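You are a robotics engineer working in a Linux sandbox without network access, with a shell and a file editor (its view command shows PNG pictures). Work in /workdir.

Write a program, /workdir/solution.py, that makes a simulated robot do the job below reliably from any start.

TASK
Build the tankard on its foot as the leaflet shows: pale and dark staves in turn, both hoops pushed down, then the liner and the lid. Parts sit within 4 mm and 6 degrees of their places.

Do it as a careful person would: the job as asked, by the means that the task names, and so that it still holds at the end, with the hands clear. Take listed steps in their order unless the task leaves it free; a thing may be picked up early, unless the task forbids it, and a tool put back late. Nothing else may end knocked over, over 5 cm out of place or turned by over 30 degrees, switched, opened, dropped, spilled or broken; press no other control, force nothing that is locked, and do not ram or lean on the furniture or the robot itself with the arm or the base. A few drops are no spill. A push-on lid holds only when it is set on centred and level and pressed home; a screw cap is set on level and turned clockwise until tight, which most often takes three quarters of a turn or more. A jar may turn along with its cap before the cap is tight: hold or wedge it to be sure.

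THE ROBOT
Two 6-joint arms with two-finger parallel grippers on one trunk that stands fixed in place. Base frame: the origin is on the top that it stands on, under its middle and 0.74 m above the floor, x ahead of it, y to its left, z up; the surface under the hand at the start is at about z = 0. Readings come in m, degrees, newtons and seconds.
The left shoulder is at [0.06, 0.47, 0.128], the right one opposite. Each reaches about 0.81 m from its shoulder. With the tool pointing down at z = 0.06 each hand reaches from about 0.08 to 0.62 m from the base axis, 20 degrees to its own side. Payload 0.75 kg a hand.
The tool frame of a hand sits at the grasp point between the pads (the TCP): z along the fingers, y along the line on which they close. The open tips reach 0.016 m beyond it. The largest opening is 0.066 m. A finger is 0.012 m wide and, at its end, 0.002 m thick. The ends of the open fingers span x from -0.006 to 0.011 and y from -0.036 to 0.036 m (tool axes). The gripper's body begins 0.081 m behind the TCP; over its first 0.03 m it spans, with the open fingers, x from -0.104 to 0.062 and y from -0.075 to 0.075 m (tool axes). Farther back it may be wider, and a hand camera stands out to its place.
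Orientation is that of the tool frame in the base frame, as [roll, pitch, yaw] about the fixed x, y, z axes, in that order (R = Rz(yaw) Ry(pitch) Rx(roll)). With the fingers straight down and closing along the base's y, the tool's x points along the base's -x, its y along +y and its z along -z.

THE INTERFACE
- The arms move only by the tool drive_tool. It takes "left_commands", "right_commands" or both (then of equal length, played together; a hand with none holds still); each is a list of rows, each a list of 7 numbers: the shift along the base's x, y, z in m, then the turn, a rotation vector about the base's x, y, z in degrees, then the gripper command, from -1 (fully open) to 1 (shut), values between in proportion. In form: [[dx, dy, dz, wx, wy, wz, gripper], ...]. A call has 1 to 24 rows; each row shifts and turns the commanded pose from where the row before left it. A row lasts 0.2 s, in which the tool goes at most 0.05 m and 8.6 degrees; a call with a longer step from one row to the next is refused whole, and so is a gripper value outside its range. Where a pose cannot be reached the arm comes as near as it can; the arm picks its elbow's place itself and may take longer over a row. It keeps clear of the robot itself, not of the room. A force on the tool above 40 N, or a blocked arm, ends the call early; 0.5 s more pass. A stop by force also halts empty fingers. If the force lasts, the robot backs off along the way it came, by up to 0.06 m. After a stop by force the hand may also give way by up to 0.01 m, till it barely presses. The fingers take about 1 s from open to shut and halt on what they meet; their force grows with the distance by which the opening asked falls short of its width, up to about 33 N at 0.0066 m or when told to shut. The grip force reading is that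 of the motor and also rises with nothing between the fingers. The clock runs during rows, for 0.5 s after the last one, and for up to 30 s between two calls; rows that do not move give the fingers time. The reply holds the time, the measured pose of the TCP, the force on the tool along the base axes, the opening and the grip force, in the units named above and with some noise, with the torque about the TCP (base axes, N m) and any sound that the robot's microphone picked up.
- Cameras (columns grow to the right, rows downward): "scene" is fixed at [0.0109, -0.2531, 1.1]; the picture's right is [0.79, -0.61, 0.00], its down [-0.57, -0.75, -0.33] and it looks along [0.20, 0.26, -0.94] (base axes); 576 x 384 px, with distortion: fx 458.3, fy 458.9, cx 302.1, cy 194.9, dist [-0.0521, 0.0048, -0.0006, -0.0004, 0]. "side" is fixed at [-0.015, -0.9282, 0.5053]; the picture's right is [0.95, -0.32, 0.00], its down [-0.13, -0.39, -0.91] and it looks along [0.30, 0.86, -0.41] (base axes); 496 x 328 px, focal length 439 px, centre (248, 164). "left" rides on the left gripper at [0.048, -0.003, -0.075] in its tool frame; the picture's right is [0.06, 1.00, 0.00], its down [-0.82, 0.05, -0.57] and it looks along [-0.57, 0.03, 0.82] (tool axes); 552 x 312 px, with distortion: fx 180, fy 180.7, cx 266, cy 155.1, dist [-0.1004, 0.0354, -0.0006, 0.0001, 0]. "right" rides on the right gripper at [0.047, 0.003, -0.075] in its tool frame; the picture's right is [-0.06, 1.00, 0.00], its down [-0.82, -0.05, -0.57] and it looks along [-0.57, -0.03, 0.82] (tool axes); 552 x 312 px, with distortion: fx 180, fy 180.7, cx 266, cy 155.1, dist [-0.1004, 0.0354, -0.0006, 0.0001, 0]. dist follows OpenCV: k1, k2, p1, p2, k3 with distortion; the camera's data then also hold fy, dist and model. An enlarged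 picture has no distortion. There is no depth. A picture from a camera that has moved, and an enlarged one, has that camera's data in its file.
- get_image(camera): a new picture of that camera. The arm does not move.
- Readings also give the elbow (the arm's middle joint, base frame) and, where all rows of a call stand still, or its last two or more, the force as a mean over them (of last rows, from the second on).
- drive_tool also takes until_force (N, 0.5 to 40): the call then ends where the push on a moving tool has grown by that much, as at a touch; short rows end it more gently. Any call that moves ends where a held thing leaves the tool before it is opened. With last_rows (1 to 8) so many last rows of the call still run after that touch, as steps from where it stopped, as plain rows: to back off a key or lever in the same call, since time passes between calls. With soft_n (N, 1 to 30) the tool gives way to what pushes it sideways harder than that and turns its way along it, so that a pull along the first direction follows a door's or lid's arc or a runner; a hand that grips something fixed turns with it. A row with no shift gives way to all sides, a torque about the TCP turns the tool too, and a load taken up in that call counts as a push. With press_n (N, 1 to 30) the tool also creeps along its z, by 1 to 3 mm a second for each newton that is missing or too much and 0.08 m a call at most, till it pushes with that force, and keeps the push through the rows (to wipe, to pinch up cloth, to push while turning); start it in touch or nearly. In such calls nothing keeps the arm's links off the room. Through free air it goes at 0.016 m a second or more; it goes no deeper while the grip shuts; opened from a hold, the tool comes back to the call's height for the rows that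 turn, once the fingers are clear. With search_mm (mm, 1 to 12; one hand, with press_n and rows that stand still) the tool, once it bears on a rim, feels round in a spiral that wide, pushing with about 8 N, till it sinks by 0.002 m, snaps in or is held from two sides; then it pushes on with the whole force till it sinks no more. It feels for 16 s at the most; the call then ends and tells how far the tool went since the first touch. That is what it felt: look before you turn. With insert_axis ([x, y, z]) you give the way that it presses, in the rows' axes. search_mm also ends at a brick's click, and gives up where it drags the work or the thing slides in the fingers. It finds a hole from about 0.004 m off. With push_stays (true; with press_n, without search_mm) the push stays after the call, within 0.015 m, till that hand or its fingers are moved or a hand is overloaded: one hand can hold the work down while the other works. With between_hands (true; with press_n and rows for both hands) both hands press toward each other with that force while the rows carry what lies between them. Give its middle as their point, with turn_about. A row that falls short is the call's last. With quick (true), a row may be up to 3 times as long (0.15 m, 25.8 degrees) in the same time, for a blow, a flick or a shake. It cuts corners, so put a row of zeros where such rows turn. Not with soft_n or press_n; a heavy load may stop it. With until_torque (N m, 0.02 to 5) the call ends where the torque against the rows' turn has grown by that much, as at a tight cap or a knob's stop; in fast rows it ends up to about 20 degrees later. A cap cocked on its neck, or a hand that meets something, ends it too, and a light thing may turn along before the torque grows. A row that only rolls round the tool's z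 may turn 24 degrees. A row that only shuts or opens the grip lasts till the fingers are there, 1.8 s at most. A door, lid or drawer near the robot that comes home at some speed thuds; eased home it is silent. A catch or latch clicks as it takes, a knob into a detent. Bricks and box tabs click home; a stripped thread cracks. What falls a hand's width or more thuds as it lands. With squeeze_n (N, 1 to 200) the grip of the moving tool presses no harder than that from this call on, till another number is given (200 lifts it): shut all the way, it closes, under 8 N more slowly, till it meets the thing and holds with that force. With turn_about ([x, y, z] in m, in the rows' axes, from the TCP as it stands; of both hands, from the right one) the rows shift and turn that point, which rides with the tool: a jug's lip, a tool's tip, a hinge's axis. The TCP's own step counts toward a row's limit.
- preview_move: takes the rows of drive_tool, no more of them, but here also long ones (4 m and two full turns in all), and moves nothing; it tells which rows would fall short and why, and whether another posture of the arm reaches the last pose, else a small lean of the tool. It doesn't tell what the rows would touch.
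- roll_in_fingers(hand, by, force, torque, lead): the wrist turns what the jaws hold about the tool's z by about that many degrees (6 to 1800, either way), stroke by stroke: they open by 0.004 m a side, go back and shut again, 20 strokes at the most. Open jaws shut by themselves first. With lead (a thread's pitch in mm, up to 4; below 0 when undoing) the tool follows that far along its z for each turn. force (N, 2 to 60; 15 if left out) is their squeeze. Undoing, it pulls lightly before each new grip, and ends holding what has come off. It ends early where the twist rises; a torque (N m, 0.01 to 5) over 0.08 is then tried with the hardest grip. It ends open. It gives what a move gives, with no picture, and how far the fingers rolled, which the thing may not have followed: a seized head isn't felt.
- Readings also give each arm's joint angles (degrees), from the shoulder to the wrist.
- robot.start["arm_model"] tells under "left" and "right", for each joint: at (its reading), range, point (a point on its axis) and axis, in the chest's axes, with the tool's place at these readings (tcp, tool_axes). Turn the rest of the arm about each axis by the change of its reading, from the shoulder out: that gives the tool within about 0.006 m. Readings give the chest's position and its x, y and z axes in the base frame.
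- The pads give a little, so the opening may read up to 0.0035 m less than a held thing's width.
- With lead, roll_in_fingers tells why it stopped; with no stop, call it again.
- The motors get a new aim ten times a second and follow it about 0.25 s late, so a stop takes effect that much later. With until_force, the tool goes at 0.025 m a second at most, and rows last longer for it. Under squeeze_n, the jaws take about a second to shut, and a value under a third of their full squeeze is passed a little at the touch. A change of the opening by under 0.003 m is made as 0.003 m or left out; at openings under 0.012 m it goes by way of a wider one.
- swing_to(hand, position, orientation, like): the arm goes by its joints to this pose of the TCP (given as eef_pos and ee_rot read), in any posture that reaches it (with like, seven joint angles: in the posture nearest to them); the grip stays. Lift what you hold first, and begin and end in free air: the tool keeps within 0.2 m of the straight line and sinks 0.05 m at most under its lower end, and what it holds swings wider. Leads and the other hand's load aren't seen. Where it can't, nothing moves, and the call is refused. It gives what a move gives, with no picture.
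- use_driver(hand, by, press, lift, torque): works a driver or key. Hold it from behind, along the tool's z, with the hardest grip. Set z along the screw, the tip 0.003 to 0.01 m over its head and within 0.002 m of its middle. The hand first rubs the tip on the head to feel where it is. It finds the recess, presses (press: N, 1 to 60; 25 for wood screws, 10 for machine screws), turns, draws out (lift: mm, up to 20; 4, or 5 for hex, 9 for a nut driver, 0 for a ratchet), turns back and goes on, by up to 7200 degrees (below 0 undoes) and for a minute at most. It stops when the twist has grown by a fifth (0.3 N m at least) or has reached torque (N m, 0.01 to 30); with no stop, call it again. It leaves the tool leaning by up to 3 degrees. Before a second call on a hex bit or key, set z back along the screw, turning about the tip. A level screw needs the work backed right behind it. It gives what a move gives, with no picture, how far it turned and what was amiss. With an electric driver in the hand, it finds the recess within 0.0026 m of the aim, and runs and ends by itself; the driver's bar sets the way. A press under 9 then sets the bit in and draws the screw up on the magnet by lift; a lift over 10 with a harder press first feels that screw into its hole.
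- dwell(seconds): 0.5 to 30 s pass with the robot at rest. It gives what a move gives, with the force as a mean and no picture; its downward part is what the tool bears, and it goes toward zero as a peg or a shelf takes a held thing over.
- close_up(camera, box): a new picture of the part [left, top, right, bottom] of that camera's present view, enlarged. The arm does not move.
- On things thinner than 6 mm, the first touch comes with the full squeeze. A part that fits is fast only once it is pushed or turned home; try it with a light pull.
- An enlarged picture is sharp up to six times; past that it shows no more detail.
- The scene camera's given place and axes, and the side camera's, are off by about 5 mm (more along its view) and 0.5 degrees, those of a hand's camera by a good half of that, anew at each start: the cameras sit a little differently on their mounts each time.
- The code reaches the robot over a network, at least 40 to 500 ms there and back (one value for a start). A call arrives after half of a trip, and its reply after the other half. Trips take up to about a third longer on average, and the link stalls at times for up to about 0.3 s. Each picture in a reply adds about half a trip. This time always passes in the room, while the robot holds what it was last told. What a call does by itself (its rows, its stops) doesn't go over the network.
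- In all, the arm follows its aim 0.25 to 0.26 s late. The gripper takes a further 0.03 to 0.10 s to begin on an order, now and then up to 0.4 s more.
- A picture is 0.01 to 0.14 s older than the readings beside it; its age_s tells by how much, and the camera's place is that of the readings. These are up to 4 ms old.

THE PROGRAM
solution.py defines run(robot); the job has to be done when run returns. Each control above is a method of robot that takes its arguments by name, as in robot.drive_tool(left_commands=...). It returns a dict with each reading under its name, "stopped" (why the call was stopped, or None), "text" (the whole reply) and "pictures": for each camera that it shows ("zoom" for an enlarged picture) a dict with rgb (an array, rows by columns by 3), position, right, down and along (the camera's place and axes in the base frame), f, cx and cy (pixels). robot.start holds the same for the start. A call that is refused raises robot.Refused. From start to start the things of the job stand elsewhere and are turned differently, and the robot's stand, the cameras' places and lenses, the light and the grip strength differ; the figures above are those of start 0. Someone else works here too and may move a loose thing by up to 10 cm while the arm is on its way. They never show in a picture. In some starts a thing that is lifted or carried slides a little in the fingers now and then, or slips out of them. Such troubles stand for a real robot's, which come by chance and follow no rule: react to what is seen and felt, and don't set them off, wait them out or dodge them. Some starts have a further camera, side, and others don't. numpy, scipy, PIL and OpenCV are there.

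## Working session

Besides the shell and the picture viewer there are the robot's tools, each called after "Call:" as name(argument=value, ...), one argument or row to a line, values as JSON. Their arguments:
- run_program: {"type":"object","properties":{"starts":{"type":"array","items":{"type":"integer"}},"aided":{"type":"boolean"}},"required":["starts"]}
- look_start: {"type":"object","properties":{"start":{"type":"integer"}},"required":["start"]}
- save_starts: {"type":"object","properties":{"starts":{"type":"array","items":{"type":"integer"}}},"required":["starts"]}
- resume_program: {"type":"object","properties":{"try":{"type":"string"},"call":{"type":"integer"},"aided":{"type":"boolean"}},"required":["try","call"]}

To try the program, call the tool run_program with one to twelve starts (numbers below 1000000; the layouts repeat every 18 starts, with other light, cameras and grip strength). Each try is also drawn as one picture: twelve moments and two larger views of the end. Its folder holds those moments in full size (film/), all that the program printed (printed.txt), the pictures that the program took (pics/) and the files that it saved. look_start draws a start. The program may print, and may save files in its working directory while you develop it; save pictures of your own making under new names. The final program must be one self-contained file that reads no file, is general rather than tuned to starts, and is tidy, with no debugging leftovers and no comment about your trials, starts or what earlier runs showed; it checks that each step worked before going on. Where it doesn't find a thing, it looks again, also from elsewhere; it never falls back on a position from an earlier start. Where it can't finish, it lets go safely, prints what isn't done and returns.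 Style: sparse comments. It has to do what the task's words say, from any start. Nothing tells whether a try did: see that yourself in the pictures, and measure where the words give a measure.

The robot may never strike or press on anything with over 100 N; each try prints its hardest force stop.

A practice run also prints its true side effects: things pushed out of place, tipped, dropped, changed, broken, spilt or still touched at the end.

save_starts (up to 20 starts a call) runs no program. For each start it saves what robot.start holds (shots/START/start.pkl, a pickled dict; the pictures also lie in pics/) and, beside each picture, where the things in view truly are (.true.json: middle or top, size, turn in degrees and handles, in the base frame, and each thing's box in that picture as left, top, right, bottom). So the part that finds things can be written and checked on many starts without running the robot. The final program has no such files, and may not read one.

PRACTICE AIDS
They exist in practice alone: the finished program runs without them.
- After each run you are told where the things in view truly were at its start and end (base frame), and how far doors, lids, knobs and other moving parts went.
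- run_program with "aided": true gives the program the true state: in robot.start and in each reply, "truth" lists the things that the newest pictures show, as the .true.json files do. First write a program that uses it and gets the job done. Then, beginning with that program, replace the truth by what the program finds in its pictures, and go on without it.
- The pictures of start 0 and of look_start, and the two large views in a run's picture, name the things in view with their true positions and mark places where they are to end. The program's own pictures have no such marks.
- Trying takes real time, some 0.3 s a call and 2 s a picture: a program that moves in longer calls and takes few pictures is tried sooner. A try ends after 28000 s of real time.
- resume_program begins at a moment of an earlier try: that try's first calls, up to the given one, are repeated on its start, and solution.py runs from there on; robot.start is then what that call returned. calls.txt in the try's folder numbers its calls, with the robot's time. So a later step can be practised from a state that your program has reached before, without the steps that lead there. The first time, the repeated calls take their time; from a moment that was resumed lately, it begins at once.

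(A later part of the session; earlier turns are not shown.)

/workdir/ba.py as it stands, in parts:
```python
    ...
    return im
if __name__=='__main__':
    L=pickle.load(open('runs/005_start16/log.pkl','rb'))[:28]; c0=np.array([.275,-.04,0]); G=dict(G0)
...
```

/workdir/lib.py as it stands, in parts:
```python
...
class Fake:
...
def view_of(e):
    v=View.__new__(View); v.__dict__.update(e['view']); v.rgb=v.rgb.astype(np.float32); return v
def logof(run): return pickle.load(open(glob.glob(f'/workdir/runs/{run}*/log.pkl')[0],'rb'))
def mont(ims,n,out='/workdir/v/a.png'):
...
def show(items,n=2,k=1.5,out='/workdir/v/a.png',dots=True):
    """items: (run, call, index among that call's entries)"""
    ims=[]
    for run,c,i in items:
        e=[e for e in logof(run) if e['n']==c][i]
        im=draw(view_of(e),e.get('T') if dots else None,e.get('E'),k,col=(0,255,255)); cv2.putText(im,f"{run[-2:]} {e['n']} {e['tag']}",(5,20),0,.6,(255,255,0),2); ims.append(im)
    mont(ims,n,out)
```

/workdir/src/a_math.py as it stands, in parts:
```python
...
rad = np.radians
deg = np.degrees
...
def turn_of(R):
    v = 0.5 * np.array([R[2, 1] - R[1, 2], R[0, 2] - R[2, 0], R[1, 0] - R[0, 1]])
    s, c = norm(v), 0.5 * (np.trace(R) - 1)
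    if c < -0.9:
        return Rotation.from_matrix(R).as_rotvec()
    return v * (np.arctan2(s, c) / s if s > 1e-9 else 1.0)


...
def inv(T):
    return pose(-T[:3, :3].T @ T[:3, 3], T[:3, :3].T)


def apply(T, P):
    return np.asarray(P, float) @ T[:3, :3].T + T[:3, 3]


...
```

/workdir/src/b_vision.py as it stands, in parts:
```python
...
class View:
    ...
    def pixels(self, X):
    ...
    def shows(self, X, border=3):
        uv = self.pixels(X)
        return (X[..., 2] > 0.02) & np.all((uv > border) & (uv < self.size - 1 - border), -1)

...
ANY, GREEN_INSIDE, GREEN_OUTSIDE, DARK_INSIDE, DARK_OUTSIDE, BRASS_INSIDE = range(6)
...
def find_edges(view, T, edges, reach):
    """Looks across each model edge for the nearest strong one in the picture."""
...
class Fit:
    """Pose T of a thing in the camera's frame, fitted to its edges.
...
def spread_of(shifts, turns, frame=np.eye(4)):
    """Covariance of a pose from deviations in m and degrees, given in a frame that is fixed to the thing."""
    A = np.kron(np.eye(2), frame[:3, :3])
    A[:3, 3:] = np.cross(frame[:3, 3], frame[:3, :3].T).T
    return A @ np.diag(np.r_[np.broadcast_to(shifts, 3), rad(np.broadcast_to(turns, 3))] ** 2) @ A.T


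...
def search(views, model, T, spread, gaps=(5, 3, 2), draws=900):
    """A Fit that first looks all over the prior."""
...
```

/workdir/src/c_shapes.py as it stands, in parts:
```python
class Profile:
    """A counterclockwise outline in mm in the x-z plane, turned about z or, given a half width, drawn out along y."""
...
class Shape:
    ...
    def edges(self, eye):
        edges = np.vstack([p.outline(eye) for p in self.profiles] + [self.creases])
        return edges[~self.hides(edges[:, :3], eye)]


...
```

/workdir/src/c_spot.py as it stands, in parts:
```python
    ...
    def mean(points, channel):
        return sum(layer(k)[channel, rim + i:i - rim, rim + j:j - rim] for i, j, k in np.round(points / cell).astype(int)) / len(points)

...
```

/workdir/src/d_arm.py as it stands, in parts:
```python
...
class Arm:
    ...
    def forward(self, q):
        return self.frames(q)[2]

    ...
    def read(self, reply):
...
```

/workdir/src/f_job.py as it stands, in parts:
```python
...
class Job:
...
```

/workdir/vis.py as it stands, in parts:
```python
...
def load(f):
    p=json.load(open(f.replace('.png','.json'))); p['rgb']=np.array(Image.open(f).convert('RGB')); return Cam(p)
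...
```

View /workdir/v/a.png

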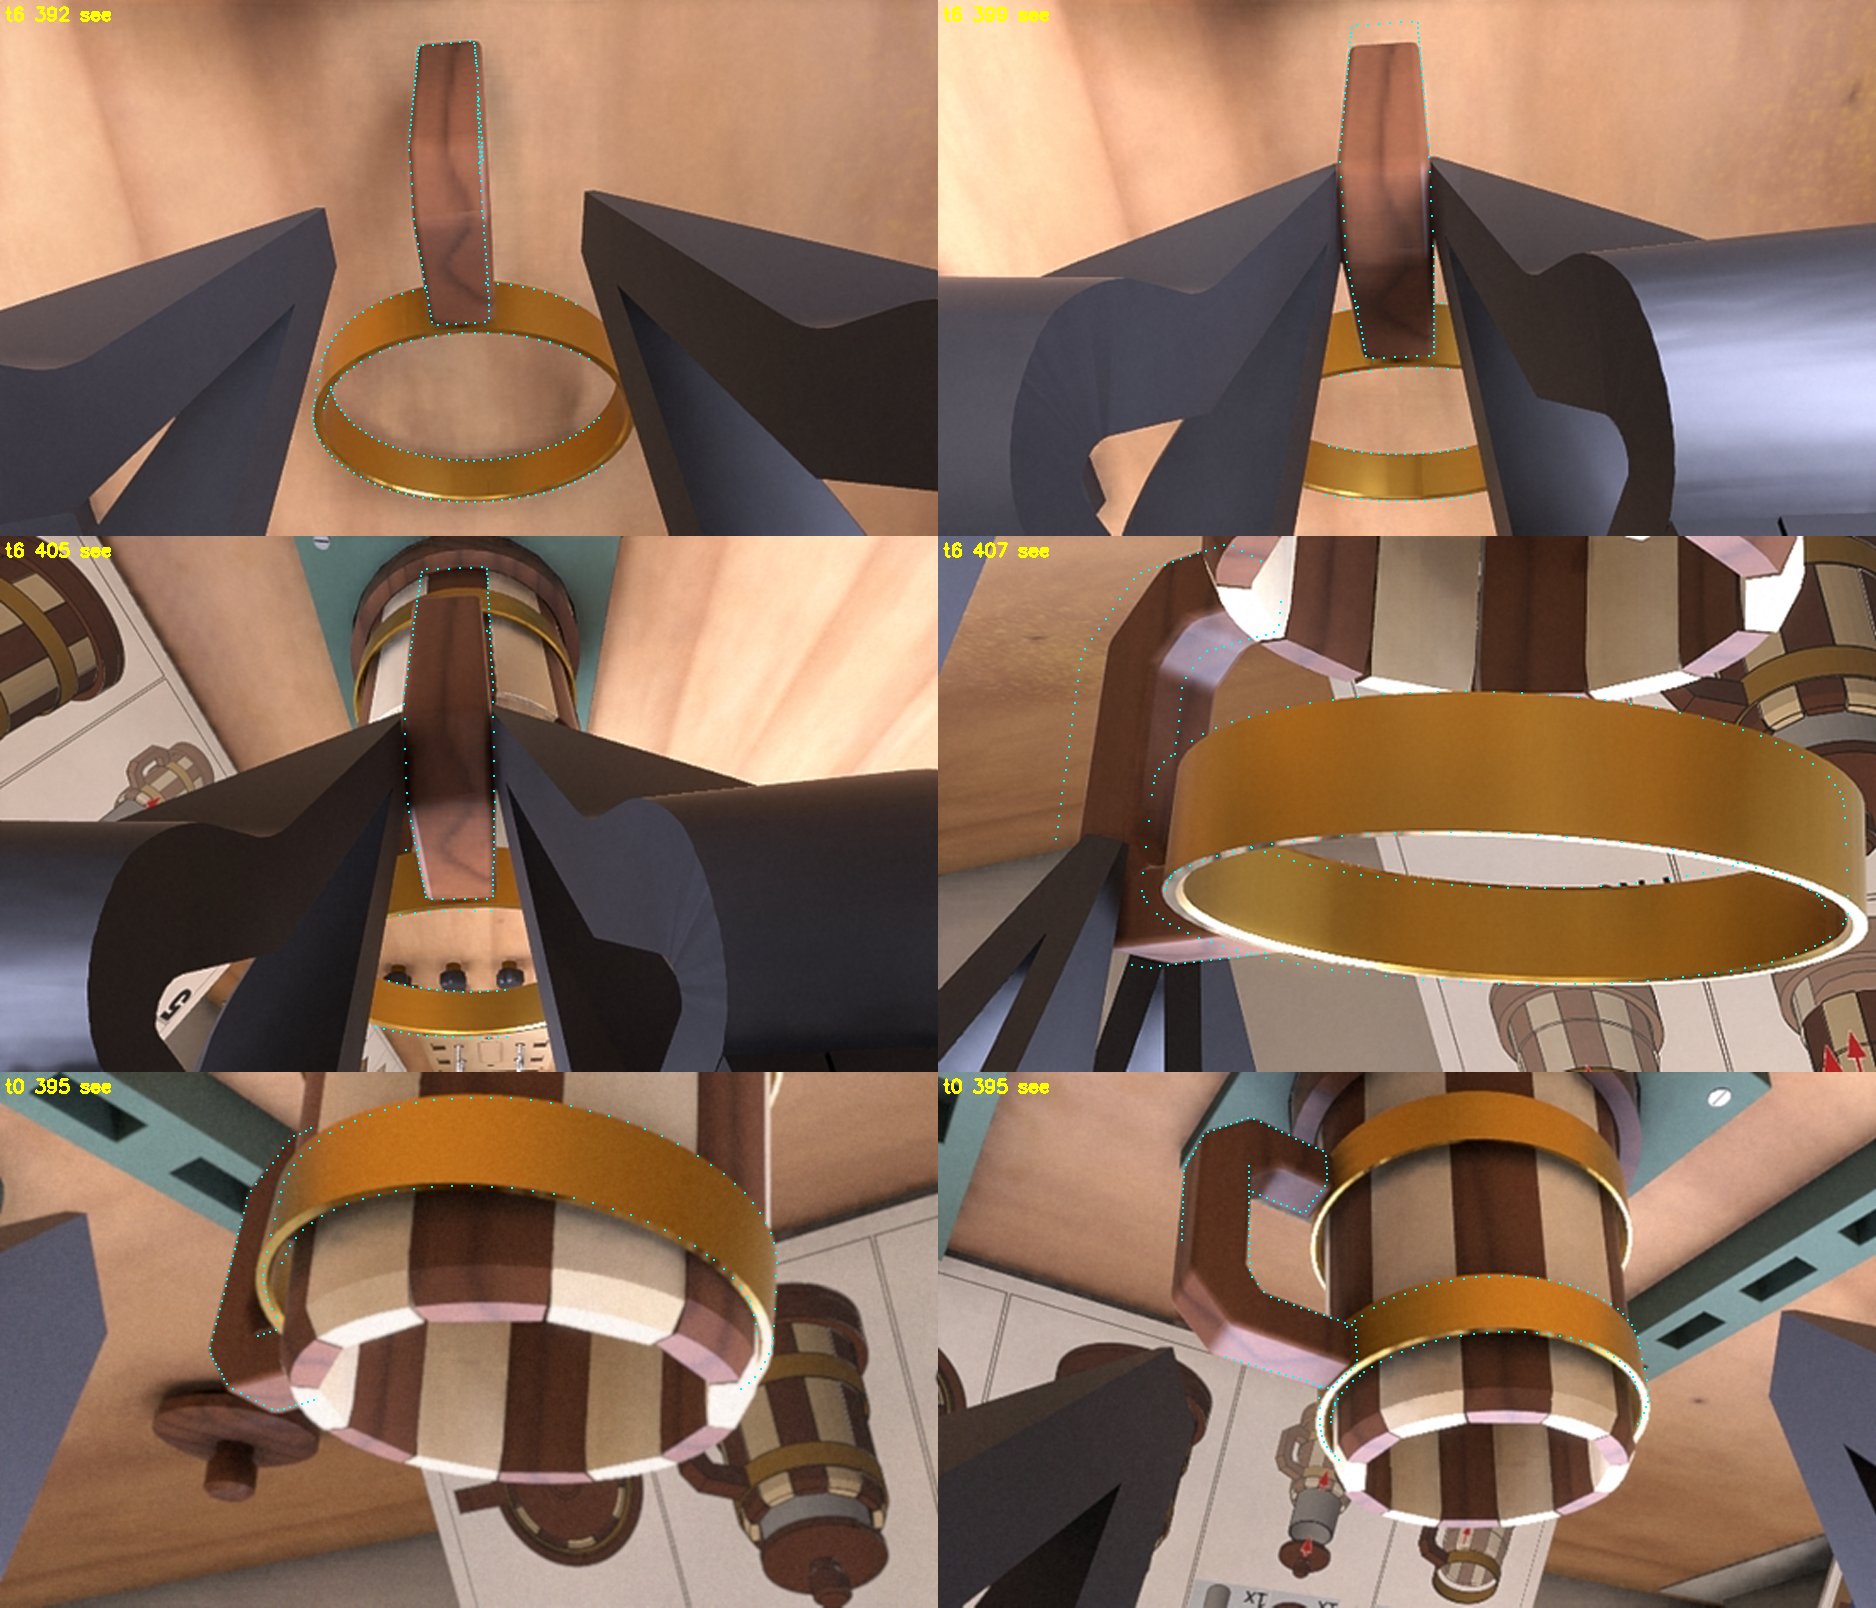

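```bash
cd /workdir; for s in 1 10 2; do echo == $s; sed -n '/TRUTH staves/,$p' runs/020_start$s/log.txt | grep -E "PLAN|INSPECT|TRUTH|PUSH|LOST|fused|width" | head -24 | cut -c1-175; done; echo == 16; sed -n '/TRUTH staves/,$p' runs/020_start16/log.txt | grep -E "SPOT plain|PLAN|LOST|width" | cut -c1-150; nproc
```

```text
== 1
[330] TRUTH staves 12 staves [ 0.92 -0.58 71.  ] zmax 71.00 tilt 0
[359] PLAN plain hoop 10.74 left 0.00 -164.95 [-43.15  20.87]
[366] width 2.70 [-0.69 -0.27 -1.  ]
[375] fused [ 0.69 -0.94  2.79 -1.01 -0.58  0.28]
[381] fused [ 0.54 -1.23  3.19 -0.15 -1.18  0.53]
[388] INSPECT plain hoop [ 0.63 -0.14  1.12] 0.35 -1.32
[389] TRUTH plain hoop 12 staves [ 0.67 -0.83 71.  ] zmax 71.00 tilt 0 | plain [ 1. -1. 52.] 0
[394] PUSH plain hoop left -54.84 [-1.46 -0.09  0.7 ] [-9.  10.4  3.9]
[400] INSPECT plain hoop [ 0.61 -0.14  0.33] 1.43 -0.53
[401] TRUTH plain hoop 12 staves [ 0.83 -0.83 71.  ] zmax 71.00 tilt 2 | plain [ 1. -1. 52.] 0
[407] PLAN handle hoop 5.85 right 15.00 131.92 [  0.   -78.43]
[413] width 15.60 [ 1.   -0.2  -0.26]
[423] fused [-5.8   0.02 -3.39 -0.26 -0.09  0.4 ]
[431] fused [ 0.66  0.22  0.16  0.72 -0.18 -0.06]
[435] fused [ 0.16 -0.08  1.14 -0.03  1.    0.06]
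[442] INSPECT handle hoop [ 2.31 -1.88 -1.52] 3.51 -2.31
[443] TRUTH handle hoop 12 staves [ 0.75 -1.92 71.  ] zmax 71.00 tilt 2 | plain [ 1. -1. 52.] 0 | handle [  1. -22.  84.] 5 -91.00
[448] PUSH handle hoop left -54.71 [-1.99 -1.22  3.46] [-3.9  6.3  5.4]
[454] INSPECT handle hoop [ 1.77 -3.64 -1.05] 4.31 -1.71
[455] TRUTH handle hoop 12 staves [ 1.   -2.33 71.  ] zmax 71.00 tilt 3 | plain [ 1. -1. 52.] 0 | handle [  1. -23.  83.] 5 -91.00
[460] PUSH handle hoop right -54.54 [-2.3  -0.93  1.27] [-1.4 -1.3  3.6]
[466] INSPECT handle hoop [ 2.35 -1.91 -0.54] 4.50 -2.76
[467] TRUTH handle hoop 12 staves [ 1.58 -1.58 71.  ] zmax 71.00 tilt 2 | plain [ 1. -1. 52.] 1 | handle [  1. -22.  83.] 5 -91.00
[472] PUSH handle hoop left -54.61 [-2.68 -0.09  2.39] [-7.6 10.8  3.2]
== 10
[306] TRUTH staves 12 staves [ 0.17 -0.17 71.  ] zmax 71.00 tilt 0
[328] PLAN plain hoop 38.94 left 0.00 -121.63 [-26.93  39.65]
[334] width 2.70 [ 1.02 -0.46  1.03]
[344] fused [ 1.24 -0.17  1.   -0.13 -0.63  0.1 ]
[354] fused [ 1.55 -1.38  3.32 -0.34 -0.6   0.68]
[361] INSPECT plain hoop [-0.21  1.97  2.17] 0.71 0.03
[362] TRUTH plain hoop 12 staves [ 0.25 -0.33 71.  ] zmax 71.00 tilt 2 | plain [ 1.  0. 52.] 1
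[369] PUSH plain hoop left -54.74 [-0.49 -0.1  -1.75] [-5.   7.7  3.5]
[375] INSPECT plain hoop [-0.36  2.4   2.57] 1.72 0.49
[376] TRUTH plain hoop 12 staves [ 0.17 -0.25 71.  ] zmax 71.00 tilt 1 | plain [ 1.  1. 52.] 2
[381] PUSH plain hoop right -54.89 [-1.69 -0.99 -0.04] [ -9.9 -15.    7. ]
[387] INSPECT plain hoop [ 0.72  1.45 -1.98] 0.68 -0.17
[388] TRUTH plain hoop 12 staves [ 0.75  0.75 71.  ] zmax 71.00 tilt 3 | plain [ 1.  1. 52.] 0
[394] PLAN handle hoop 5.73 right 15.00 -179.67 [  0.   -78.43]
[400] width 15.70 [ 1.15 -0.4  -1.03]
[401] LOST it slipped out of the fingers
[405] PLAN handle hoop 6.05 right 15.00 -177.36 [  0.   -78.43]
[414] width 15.70 [ 1.79 -0.45  0.94]
[424] fused [-4.47 -0.42 -2.95 -0.2  -0.06  0.81]
[432] fused [-3.34  1.81 -2.37  0.65 -0.36 -1.69]
[439] LOST the handle hoop is not on the tankard
[562] TRUTH fail 12 staves [ 0.75 -0.25 71.  ] zmax 71.00 tilt 1 | plain [ 1.  1. 52.] 1 | handle [  1. -20.  85.] 5 -90.00
== 2
[339] TRUTH staves 12 staves [-0.58 -1.08 67.67] zmax 71.00 tilt 90
[350] PLAN plain hoop 33.23 left 20.00 -136.99 [-45.84 -13.6 ]
[356] width 2.90 [0.26 0.64 0.27]
[365] fused [ 0.34 -0.61  0.66 -0.45 -0.13  0.28]
[372] fused [-0.32  0.49 -1.56 -0.31  0.67 -0.26]
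[379] INSPECT plain hoop [-0.31  0.71 -0.79] 0.44 0.09
[380] TRUTH plain hoop 12 staves [-0.92 -0.92 67.67] zmax 71.00 tilt 90 | plain [ 0.  0. 52.] 0
[385] PUSH plain hoop left -54.61 [-1.14 -0.54  2.37] [-8.7 12.3  4.6]
[391] INSPECT plain hoop [-0.28  0.4  -0.14] 0.71 -0.08
[392] TRUTH plain hoop 12 staves [-1.   -1.   67.67] zmax 71.00 tilt 90 | plain [ 0.  0. 52.] 0
[398] PLAN handle hoop 8.73 right 15.00 -11.33 [  0.   -78.43]
[407] width 15.60 [ 0.86  0.15 -0.85]
[416] fused [-4.2  -0.26 -2.7  -0.06 -0.2   0.54]
[424] fused [-5.35  0.16 -2.88  0.21  0.36  0.21]
[431] INSPECT handle hoop [1.23 2.46 1.39] 2.50 -3.10
[432] TRUTH handle hoop 12 staves [-1.   -1.17 67.58] zmax 71.00 tilt 90 | plain [ 0.  0. 52.] 0 | handle [  0. -20.  86.] 3 -92.00
[437] PUSH handle hoop left -54.59 [-3.34 -0.75 -0.1 ] [-8.6 14.  -0.6]
[443] INSPECT handle hoop [ 1.21 -0.08  0.27] 1.37 -2.97
[444] TRUTH handle hoop 12 staves [-1.   -1.33 67.58] zmax 71.00 tilt 90 | plain [ 0.  0. 52.] 0 | handle [  0. -21.  85.] 2 -92.00
[444] PLAN liner 41.71 left 35.00 -128.21 [-30.28 -10.64]
[453] width 3.80 [-1.21  0.29 -1.18]
[462] fused [ 0.07 -0.08  0.59 -0.07  0.07 -0.  ]
[469] fused [ 0.07 -0.05  0.99  0.09 -0.21  0.07]
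[473] fused [-0.27 -0.25  1.63 -0.19  0.02 -0.05]
== 16
2
```

```bash
cd /workdir; grep -E "^\[40[0-5]\]" runs/020_start10/log.txt | cut -c1-220; python3 -c "
from lib import *
show([('020_start1',454,0),('020_start1',454,1),('020_start10',439,0),('020_start10',439,1)],k=1.7,dots=False)"
```

```text
[400] width 15.70 [ 1.15 -0.4  -1.03]
[401] STOP drive_tool stopped in row 6 (right hand): the held thing left the tool; the commanded pose is now the measured one
[401] TEXT ['stopped in row 6 (right hand): the held thing left the tool; the commanded pose is now the measured one']
[401] LOST it slipped out of the fingers
[405] see right 164 0.61 [0.72 0.65 3.79 0.89 7.73 2.55]
[405] SPOT handle hoop [ -38. -260.   61.] [ -38.72 -260.65   64.79] 0.61
[405] PLAN handle hoop 6.05 right 15.00 -177.36 [  0.   -78.43]Traceback (most recent call last):
  File "<string>", line 3, in <module>
    show([('020_start1',454,0),('020_start1',454,1),('020_start10',439,0),('020_start10',439,1)],k=1.7,dots=False)
    ~~~~^^^^^^^^^^^^^^^^^^^^^^^^^^^^^^^^^^^^^^^^^^^^^^^^^^^^^^^^^^^^^^^^^^^^^^^^^^^^^^^^^^^^^^^^^^^^^^^^^^^^^^^^^^
  File "/workdir/lib.py", line 51, in show
    e=[e for e in logof(run) if e['n']==c][i]
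      ~~~~~~~~~~~~~~~~~~~~~~~~~~~~~~~~~~~~^^^
IndexError: list index out of range
```

View /workdir/v/a.png

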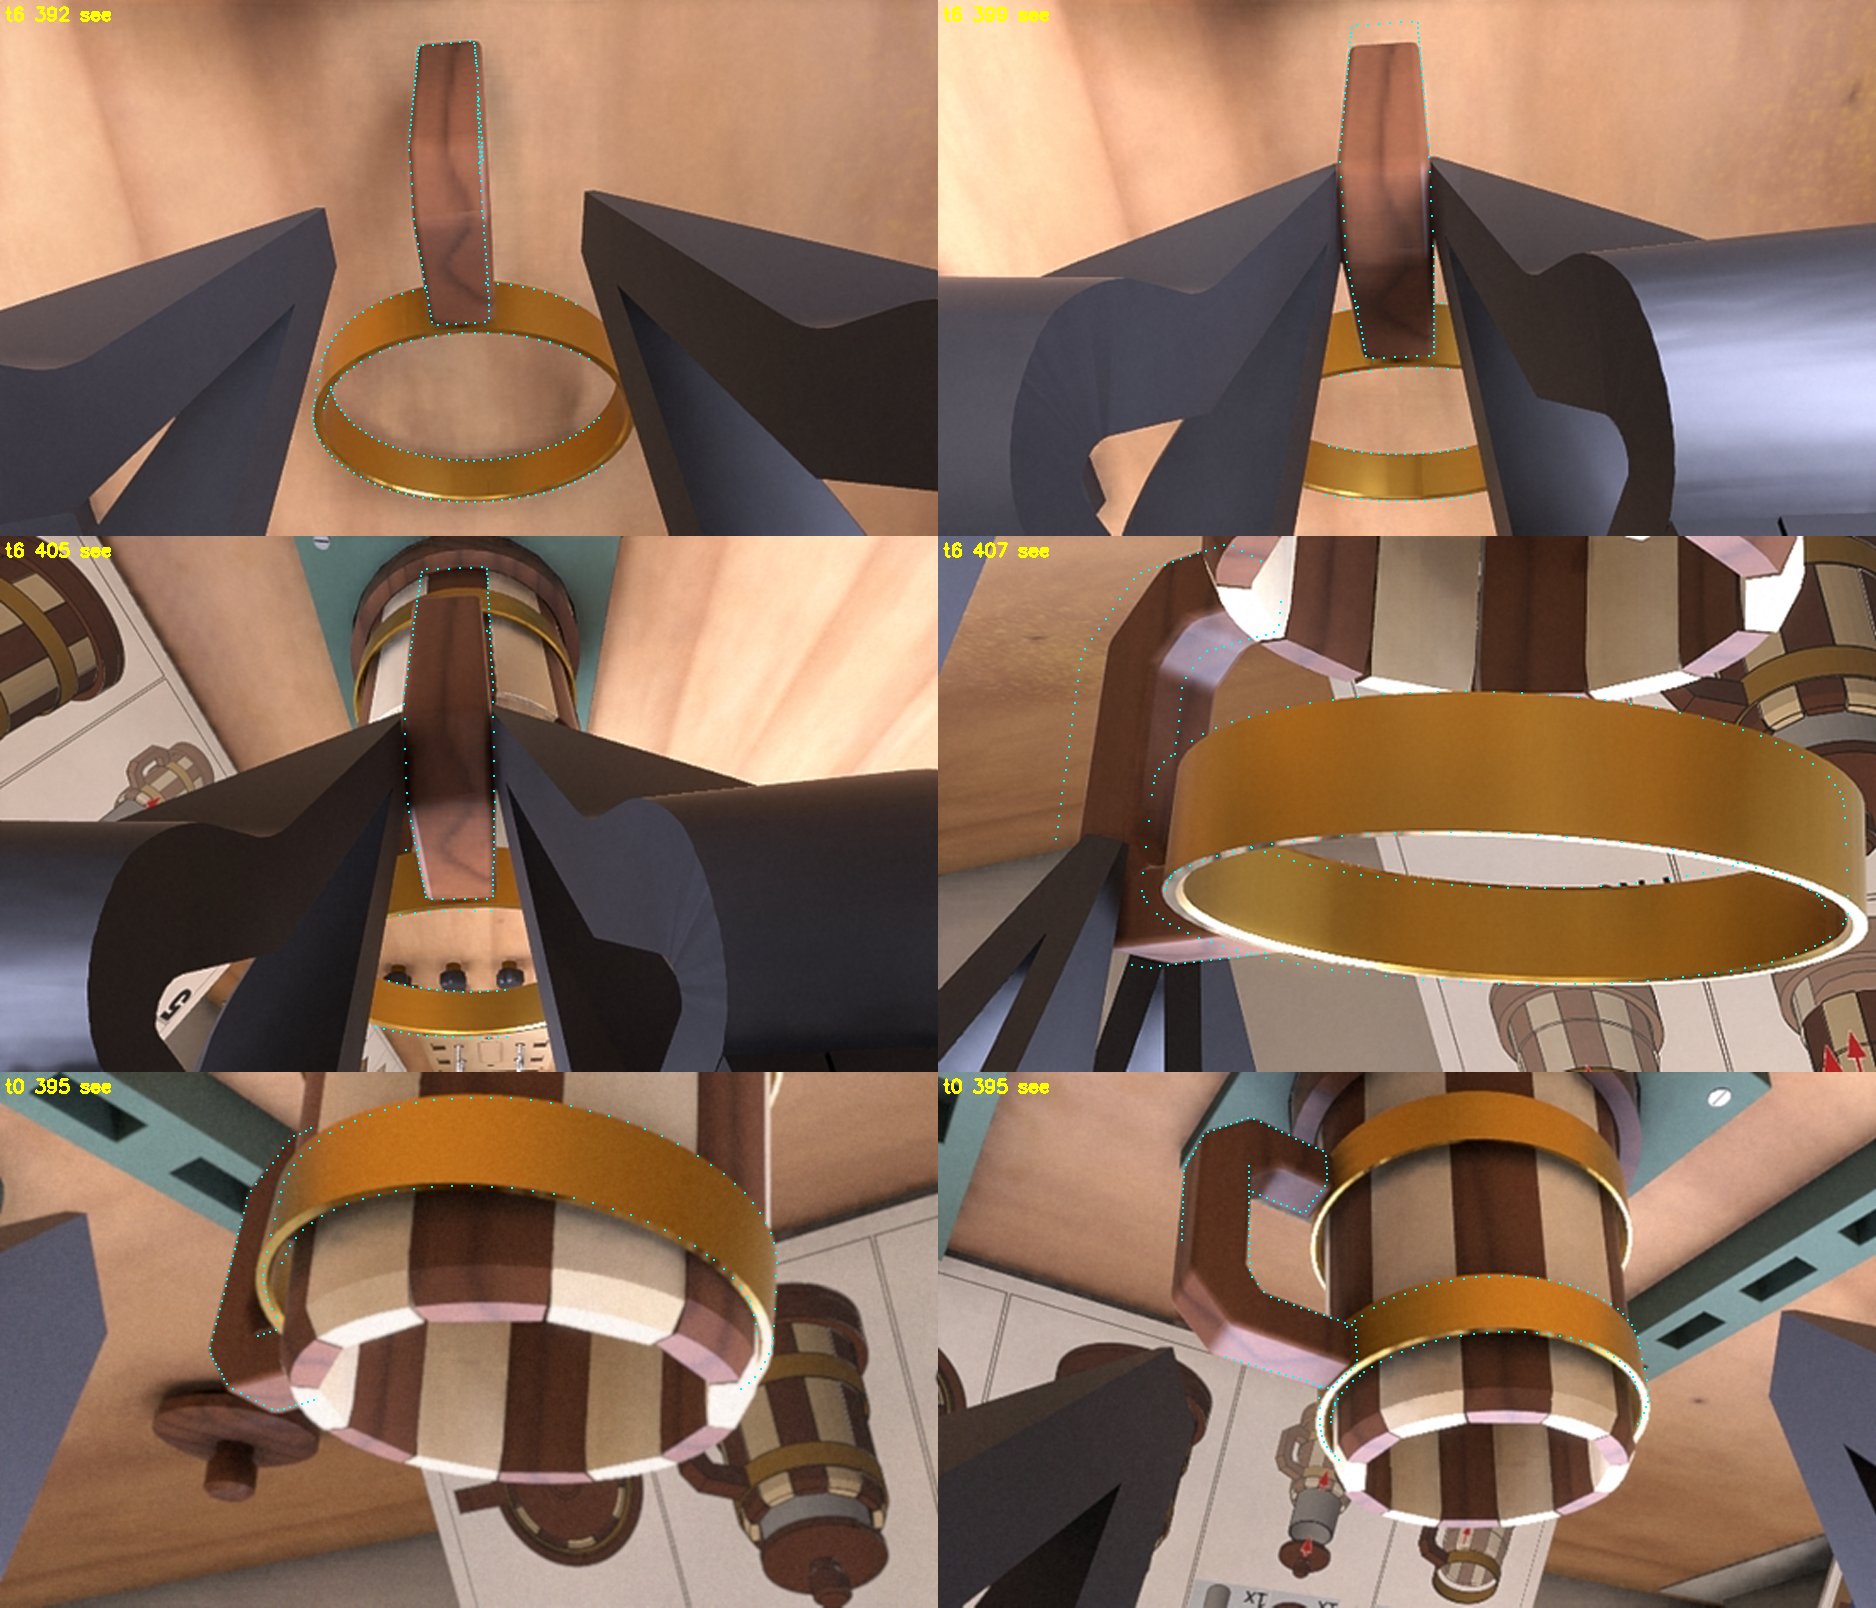

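```bash
cd /workdir; python3 - <<'E'
s=open('lib.py').read()
s=s.replace("def logof(run): return pickle.load(open(glob.glob(f'/workdir/runs/{run}*/log.pkl')[0],'rb'))","import functools\n@functools.lru_cache(8)\ndef logof(run): return pickle.load(open((glob.glob(f'/workdir/runs/{run}/log.pkl')+glob.glob(f'/workdir/runs/{run}*/log.pkl'))[0],'rb'))")
open('lib.py','w').write(s)
E
rm v/a.png; python3 -c "
from lib import *
show([('020_start1',454,0),('020_start1',454,1),('020_start10',439,0),('020_start10',439,1)],k=1.5,dots=False)"
```

```text
(no output)
```

View /workdir/v/a.png

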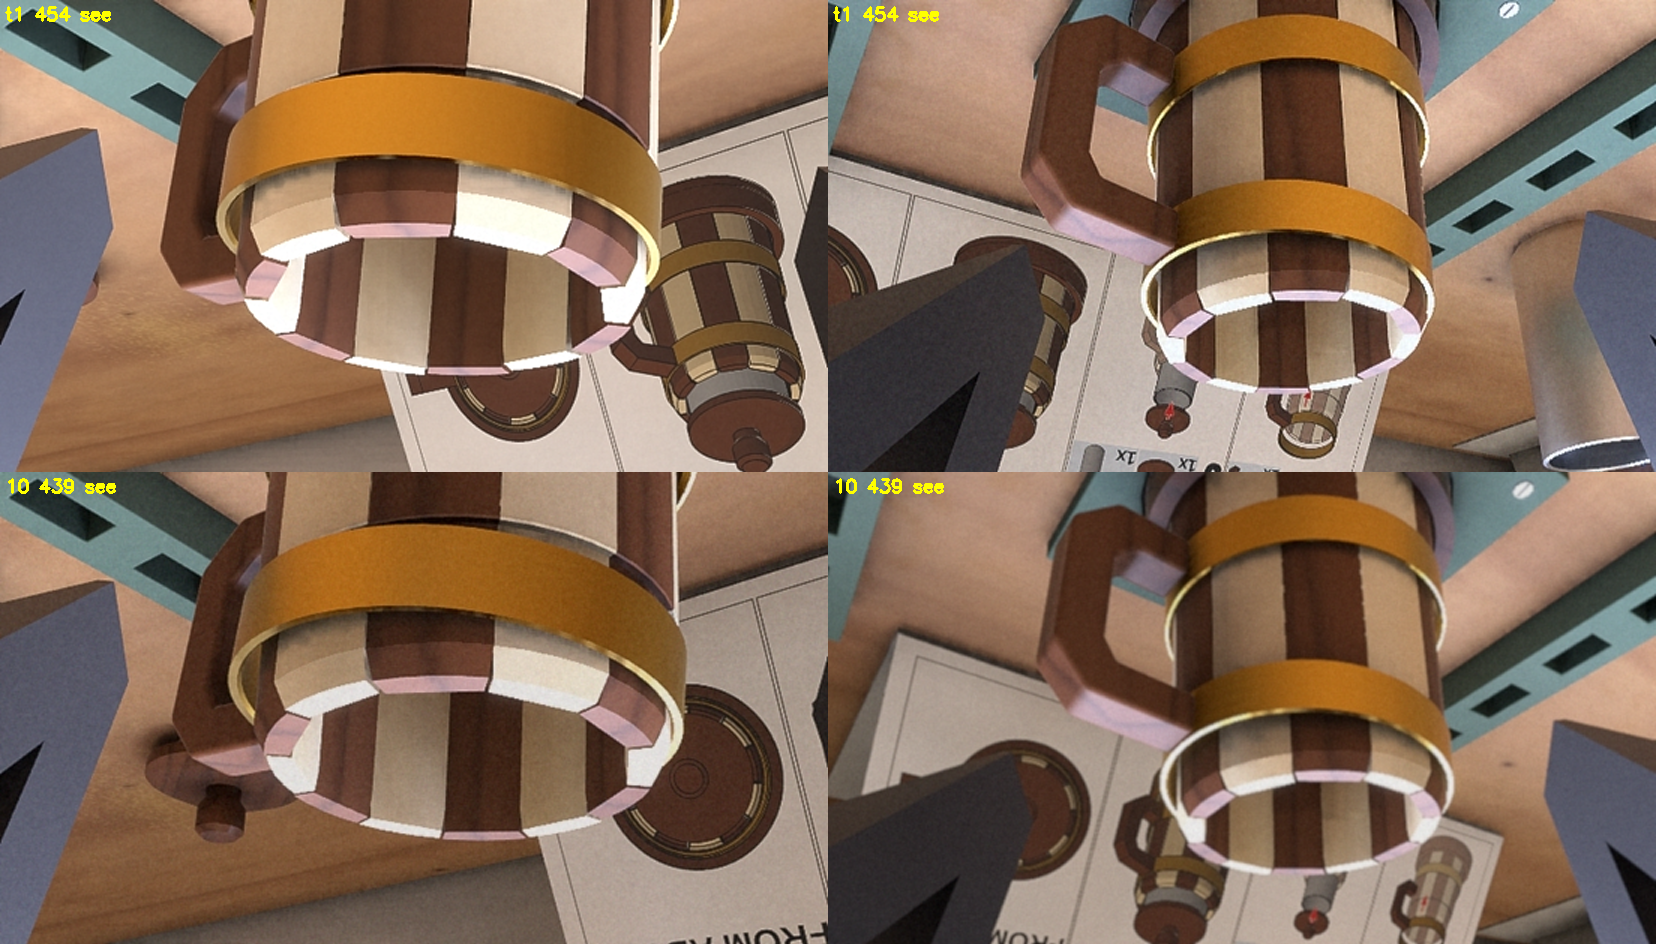

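```bash
cd /workdir
cat > t13.py <<'E'
from lib import *
from scipy.spatial import cKDTree
# pictures of the handle hoop
D=[]
for run in ('019_start0','020_start0','020_start1','020_start2','020_start6','020_start10'):
    seen=set()
    for e in logof(run):
        if e['tag']=='see' and len(e['E'])>60 and set(e['E'][:,6])=={ANY,BRASS_INSIDE}:
            v=view_of(e); key=hash(e['view']['rgb'].tobytes())
            if key in seen: continue
            E=e['E'][v.shows(apply(e['T'],e['E'][:,:3]))]
            if len(E)<60: continue
            uv,n,ok=find_edges(v,e['T'],E,2); r=((v.pixels(apply(e['T'],E[:,:3]))-uv)*n).sum(1)
            sh=(ok&(abs(r)<.8)).mean()
            if sh>.29: seen.add(key); D.append(dict(e,run=run,share=sh,eye=inv(e['T'])[:3,3]))
print(len(D))
pickle.dump(D,open('hh.pkl','wb'))
print(' '.join(f"{d['run'][-2:]}/{d['n']}:{d['share']:.2f}" for d in D))
E
python3 t13.py
cat > t14.py <<'E'
from lib import *
rows=[]
for s in (0,1,2,6,10,16):
    job=Job(Fake(s)); X=np.load(f'runs/020_start{s}/trace.npy')
    for r in X:
        arm=job.arms[int(r[1])]; q=r[8:14]; F=arm.forward(q)
        J=np.stack([np.r_[(arm.forward(q+d)-F)[:3,3],turn_of(arm.forward(q+d)[:3,:3]@F[:3,:3].T)]/1e-5 for d in np.eye(6)*1e-5],1)
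        rows.append(np.r_[r[2:8]-q,J.T@r[14:20],q,s])
R=np.array(rows); print(R.shape)
for j in range(6):
    q=R[:,12:18]; fore=q[:,1]+q[:,2]
    A=np.c_[R[:,j],np.ones(len(R)),np.sin(q[:,1]+arm.crook),np.sin(fore)]
    c=np.linalg.lstsq(A,R[:,6+j],rcond=None)[0]
    print(j,c,'res',np.std(A@c-R[:,6+j]).round(3),'tau sd',R[:,6+j].std().round(3),'lead sd',deg(R[:,j].std()).round(2))
E
python3 t14.py
```

```text
85
t0/383:0.77 t0/387:0.72 t0/392:0.76 t0/397:0.78 t0/399:0.46 t0/403:0.61 t0/405:0.39 t0/412:0.51 t0/412:0.54 t0/424:0.53 t0/424:0.56 t0/366:0.77 t0/370:0.78 t0/375:0.74 t0/380:0.69 t0/382:0.43 t0/386:0.65 t0/388:0.32 t0/395:0.50 t0/395:0.44 t0/471:0.34 t1/406:0.73 t1/410:0.75 t1/415:0.65 t1/421:0.76 t1/423:0.42 t1/429:0.76 t1/433:0.76 t1/442:0.61 t1/442:0.44 t1/454:0.63 t1/454:0.47 t1/466:0.61 t1/466:0.54 t1/478:0.66 t1/478:0.49 t1/490:0.55 t1/490:0.57 t1/502:0.62 t1/502:0.52 t1/519:0.62 t1/519:0.52 t1/531:0.57 t1/531:0.52 t1/543:0.60 t1/543:0.58 t2/344:0.40 t2/397:0.71 t2/401:0.87 t2/409:0.74 t2/414:0.77 t2/416:0.44 t2/422:0.68 t2/424:0.43 t2/431:0.60 t2/431:0.60 t2/443:0.58 t2/443:0.48 t6/383:0.75 t6/392:0.84 t6/399:0.70 t6/405:0.65 t6/407:0.31 t6/413:0.44 t6/424:0.43 t6/428:0.49 t6/438:0.71 t6/440:0.52 t6/443:0.88 t6/445:0.39 t6/451:0.71 t6/453:0.49 t6/455:0.68 t6/457:0.65 10/393:0.59 10/397:0.48 10/405:0.61 10/408:0.57 10/416:0.64 10/422:0.66 10/424:0.44 10/430:0.61 10/432:0.51 10/439:0.57 10/439:0.38
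(2012, 19)
0 [-5.13 -0.06  0.    0.07] res 0.643 tau sd 0.647 lead sd 0.79
1 [ 5.8  -8.7   0.01  9.03] res 1.922 tau sd 1.948 lead sd 1.43
2 [-62.06   1.24   0.69  -2.22] res 3.609 tau sd 3.906 lead sd 1.34
3 [-0.35 -0.19  0.01  0.19] res 0.197 tau sd 0.197 lead sd 1.09
4 [16.5   5.4   0.8  -5.89] res 2.734 tau sd 2.762 lead sd 1.0
5 [-0.03 -0.   -0.01  0.01] res 0.039 tau sd 0.039 lead sd 7.32
```

```bash
cd /workdir; cat > t14.py <<'E'
from lib import *
from scipy.optimize import least_squares
rows=[];Js=[]
for s in (0,1,2,6,10,16):
    job=Job(Fake(s)); X=np.load(f'runs/020_start{s}/trace.npy')
    for r in X:
        arm=job.arms[int(r[1])]; q=r[8:14]; F=arm.forward(q)
        if abs(r[2:8]-q).max()>rad(3.5): continue
        J=np.stack([np.r_[(arm.forward(q+d)-F)[:3,3],turn_of(arm.forward(q+d)[:3,:3]@F[:3,:3].T)]/1e-5 for d in np.eye(6)*1e-5],1)
        rows.append(np.r_[r[2:8]-q,r[14:20],q,s]); Js.append(J)
R=np.array(rows); J=np.array(Js); print(R.shape)
q=R[:,12:18]; fore=q[:,1]+q[:,2]
def tau(p):
    t=R[:,:6]*p[:6]; t[:,1]+=p[6]*np.sin(q[:,1]+arm.crook)+p[7]*np.sin(fore)+p[8]; t[:,2]+=p[9]*np.sin(fore)+p[10]; return t
for name,P in (('pos',np.linalg.pinv(J[:,:3].transpose(0,2,1))),('full',np.linalg.inv(J.transpose(0,2,1))[:,:3])):
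    f=lambda p:((P@tau(p)[...,None])[...,0]+R[:,6:9]).ravel()
    o=least_squares(f,np.ones(11)*10,loss='soft_l1'); print(name,o.x,np.median(abs(o.fun)),np.std(R[:,6:9]))
for name,P in (('rot',np.linalg.pinv(J[:,3:].transpose(0,2,1))),('full',np.linalg.inv(J.transpose(0,2,1))[:,3:])):
    f=lambda p:((P@tau(p)[...,None])[...,0]+R[:,9:12]).ravel()
    o=least_squares(f,np.ones(11)*10,loss='soft_l1',f_scale=.05); print(name,o.x,np.median(abs(o.fun)),np.std(R[:,9:12]))
f=lambda p:(np.linalg.solve(J[:,3:,3:].transpose(0,2,1),(R[:,3:6]*p)[...,None])[...,0]+R[:,9:12]).ravel()
o=least_squares(f,np.ones(3)*10,loss='soft_l1',f_scale=.05); print('wrist',o.x,np.median(abs(o.fun)))
E
python3 t14.py
```

```text
(1949, 19)
pos [  35.57  117.97  442.93   25.78  212.49 -521.36    1.5     2.06   -0.77    8.61   -4.98] 3.8217348206953337 8.933877438007615
full [ 46.59 122.    80.81  50.12 -70.87 -26.76   1.94  -1.11   2.37  -4.79   5.52] 3.2439830813565083 8.933877438007615
rot [  2.68  -4.05 -17.67   7.92  60.26   5.6   -0.31 100.39  10.18 -98.03 -12.73] 0.09040417272663034 0.1975724687519729
full [ 0.06  0.1  -0.73  2.3  16.73  1.    0.24  3.4  -3.14  1.54 -1.28] 0.090237550114544 0.1975724687519729
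wrist [ 5.02 28.37  1.23] 0.09204883032818736
```

```bash
cd /workdir; cat > t15.py <<'E'
from lib import *
from scipy.spatial import cKDTree
D=pickle.load(open('hh.pkl','rb'))
D=[d for d in D if not (d['run']=='020_start1' and d['n']>460) and not (d['run']=='020_start6' and d['n']>410) and (d['run'],d['n']) not in (('020_start0',471),('020_start2',344))]
for d in D: d['v']=view_of(d); d['tree']=cKDTree(d['E'][:,:3])
names='half inner outer hgt ch top under xo xi bot botin xend c1 c2 c3 c4'.split()
p0=dict(zip(names,[7.7,44.3,47.3,16,1,14.3,3,89,76.8,-53.5,-42,53.5,11,12.4,4.7,4.7]))
def make(p):
    g=SimpleNamespace(**p); c=g.ch
    ring=Profile([(g.inner,c),(g.inner+c,0),(g.outer-c,0),(g.outer,c),(g.outer,g.hgt-c),(g.outer-c,g.hgt),(g.inner+c,g.hgt),(g.inner,g.hgt-c)],ANY)
    return Shape(ring,Profile([(47,g.under),(g.xi-g.c3,g.under),(g.xi,g.under-g.c3),(g.xi,g.botin+g.c4),(g.xi-g.c4,g.botin),(g.xend,g.botin),(g.xend,g.bot),(g.xo-g.c2,g.bot),(g.xo,g.bot+g.c2),(g.xo,g.top-g.c1),(g.xo-g.c1,g.top),(47,g.top)],ANY,g.half/1000))
def model(S,d):
    def f(eye):
        E=S.edges(eye); return E[d['tree'].query(E[:,:3])[0]<0.0035]
    return f
def score(p,update=False):
    S=make(p); out=[]
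    for d in D:
        E=model(S,d)(inv(d['T'])[:3,3]); v=d['v']
        f=Fit([v],lambda eye:E,d['T'],spread_of(.003,2),(2.5,2))
        E=E[v.shows(apply(f.T,E[:,:3]))]; uv,n,ok=find_edges(v,f.T,E,2); r=((v.pixels(apply(f.T,E[:,:3]))-uv)*n).sum(1)
        out.append((ok*np.exp(-r*r/2/.6**2)).mean())
        if update: d['T']=f.T
    return np.mean(out)
if __name__=='__main__':
    S=make(p0)
    for d in D: d['T']=search([d['v']],model(S,d),d['T'],spread_of(.004,1.5)).T
    p=dict(p0); best=score(p,True); print(len(D),best,flush=True)
    for step in (.6,.4,.3,.2):
        for k in names:
            if k=='outer': continue
            for sg in (1,-1):
                moved_=False
                while True:
                    t=dict(p); t[k]+=sg*step
                    if t['ch']<.15: break
                    s=score(t)
                    if s>best+1e-4: best,p,moved_=s,t,True
                    else: break
                if moved_: break
        best=score(p,True); print(step,round(best,4),{k:round(v,1) for k,v in p.items()},flush=True)
        pickle.dump((p,[dict(d,v=None,tree=None) for d in D]),open('hh2.pkl','wb'))
E
OMP_NUM_THREADS=1 timeout 570 python3 t15.py
```

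```text
58 0.657320137463991
0.6 0.6845 {'half': 7.7, 'inner': 44.9, 'outer': 47.3, 'hgt': 16, 'ch': 0.4, 'top': 14.3, 'under': 3, 'xo': 89, 'xi': 76.2, 'bot': -53.5, 'botin': -42, 'xend': 53.5, 'c1': 11, 'c2': 13.0, 'c3': 5.3, 'c4': 5.3}
0.4 0.7229 {'half': 7.7, 'inner': 44.9, 'outer': 47.3, 'hgt': 16.4, 'ch': 0.4, 'top': 14.7, 'under': 3.4, 'xo': 89, 'xi': 76.2, 'bot': -53.5, 'botin': -41.6, 'xend': 53.1, 'c1': 11, 'c2': 13.0, 'c3': 5.3, 'c4': 5.3}
0.3 0.733 {'half': 7.7, 'inner': 45.2, 'outer': 47.3, 'hgt': 16.4, 'ch': 0.4, 'top': 14.7, 'under': 3.1, 'xo': 89, 'xi': 76.2, 'bot': -53.5, 'botin': -41.6, 'xend': 53.4, 'c1': 11, 'c2': 13.0, 'c3': 5.3, 'c4': 5.6}
0.2 0.7345 {'half': 7.7, 'inner': 45.2, 'outer': 47.3, 'hgt': 16.4, 'ch': 0.4, 'top': 14.7, 'under': 3.3, 'xo': 89, 'xi': 76.2, 'bot': -53.5, 'botin': -41.6, 'xend': 53.4, 'c1': 11, 'c2': 12.8, 'c3': 5.5, 'c4': 5.6}
```

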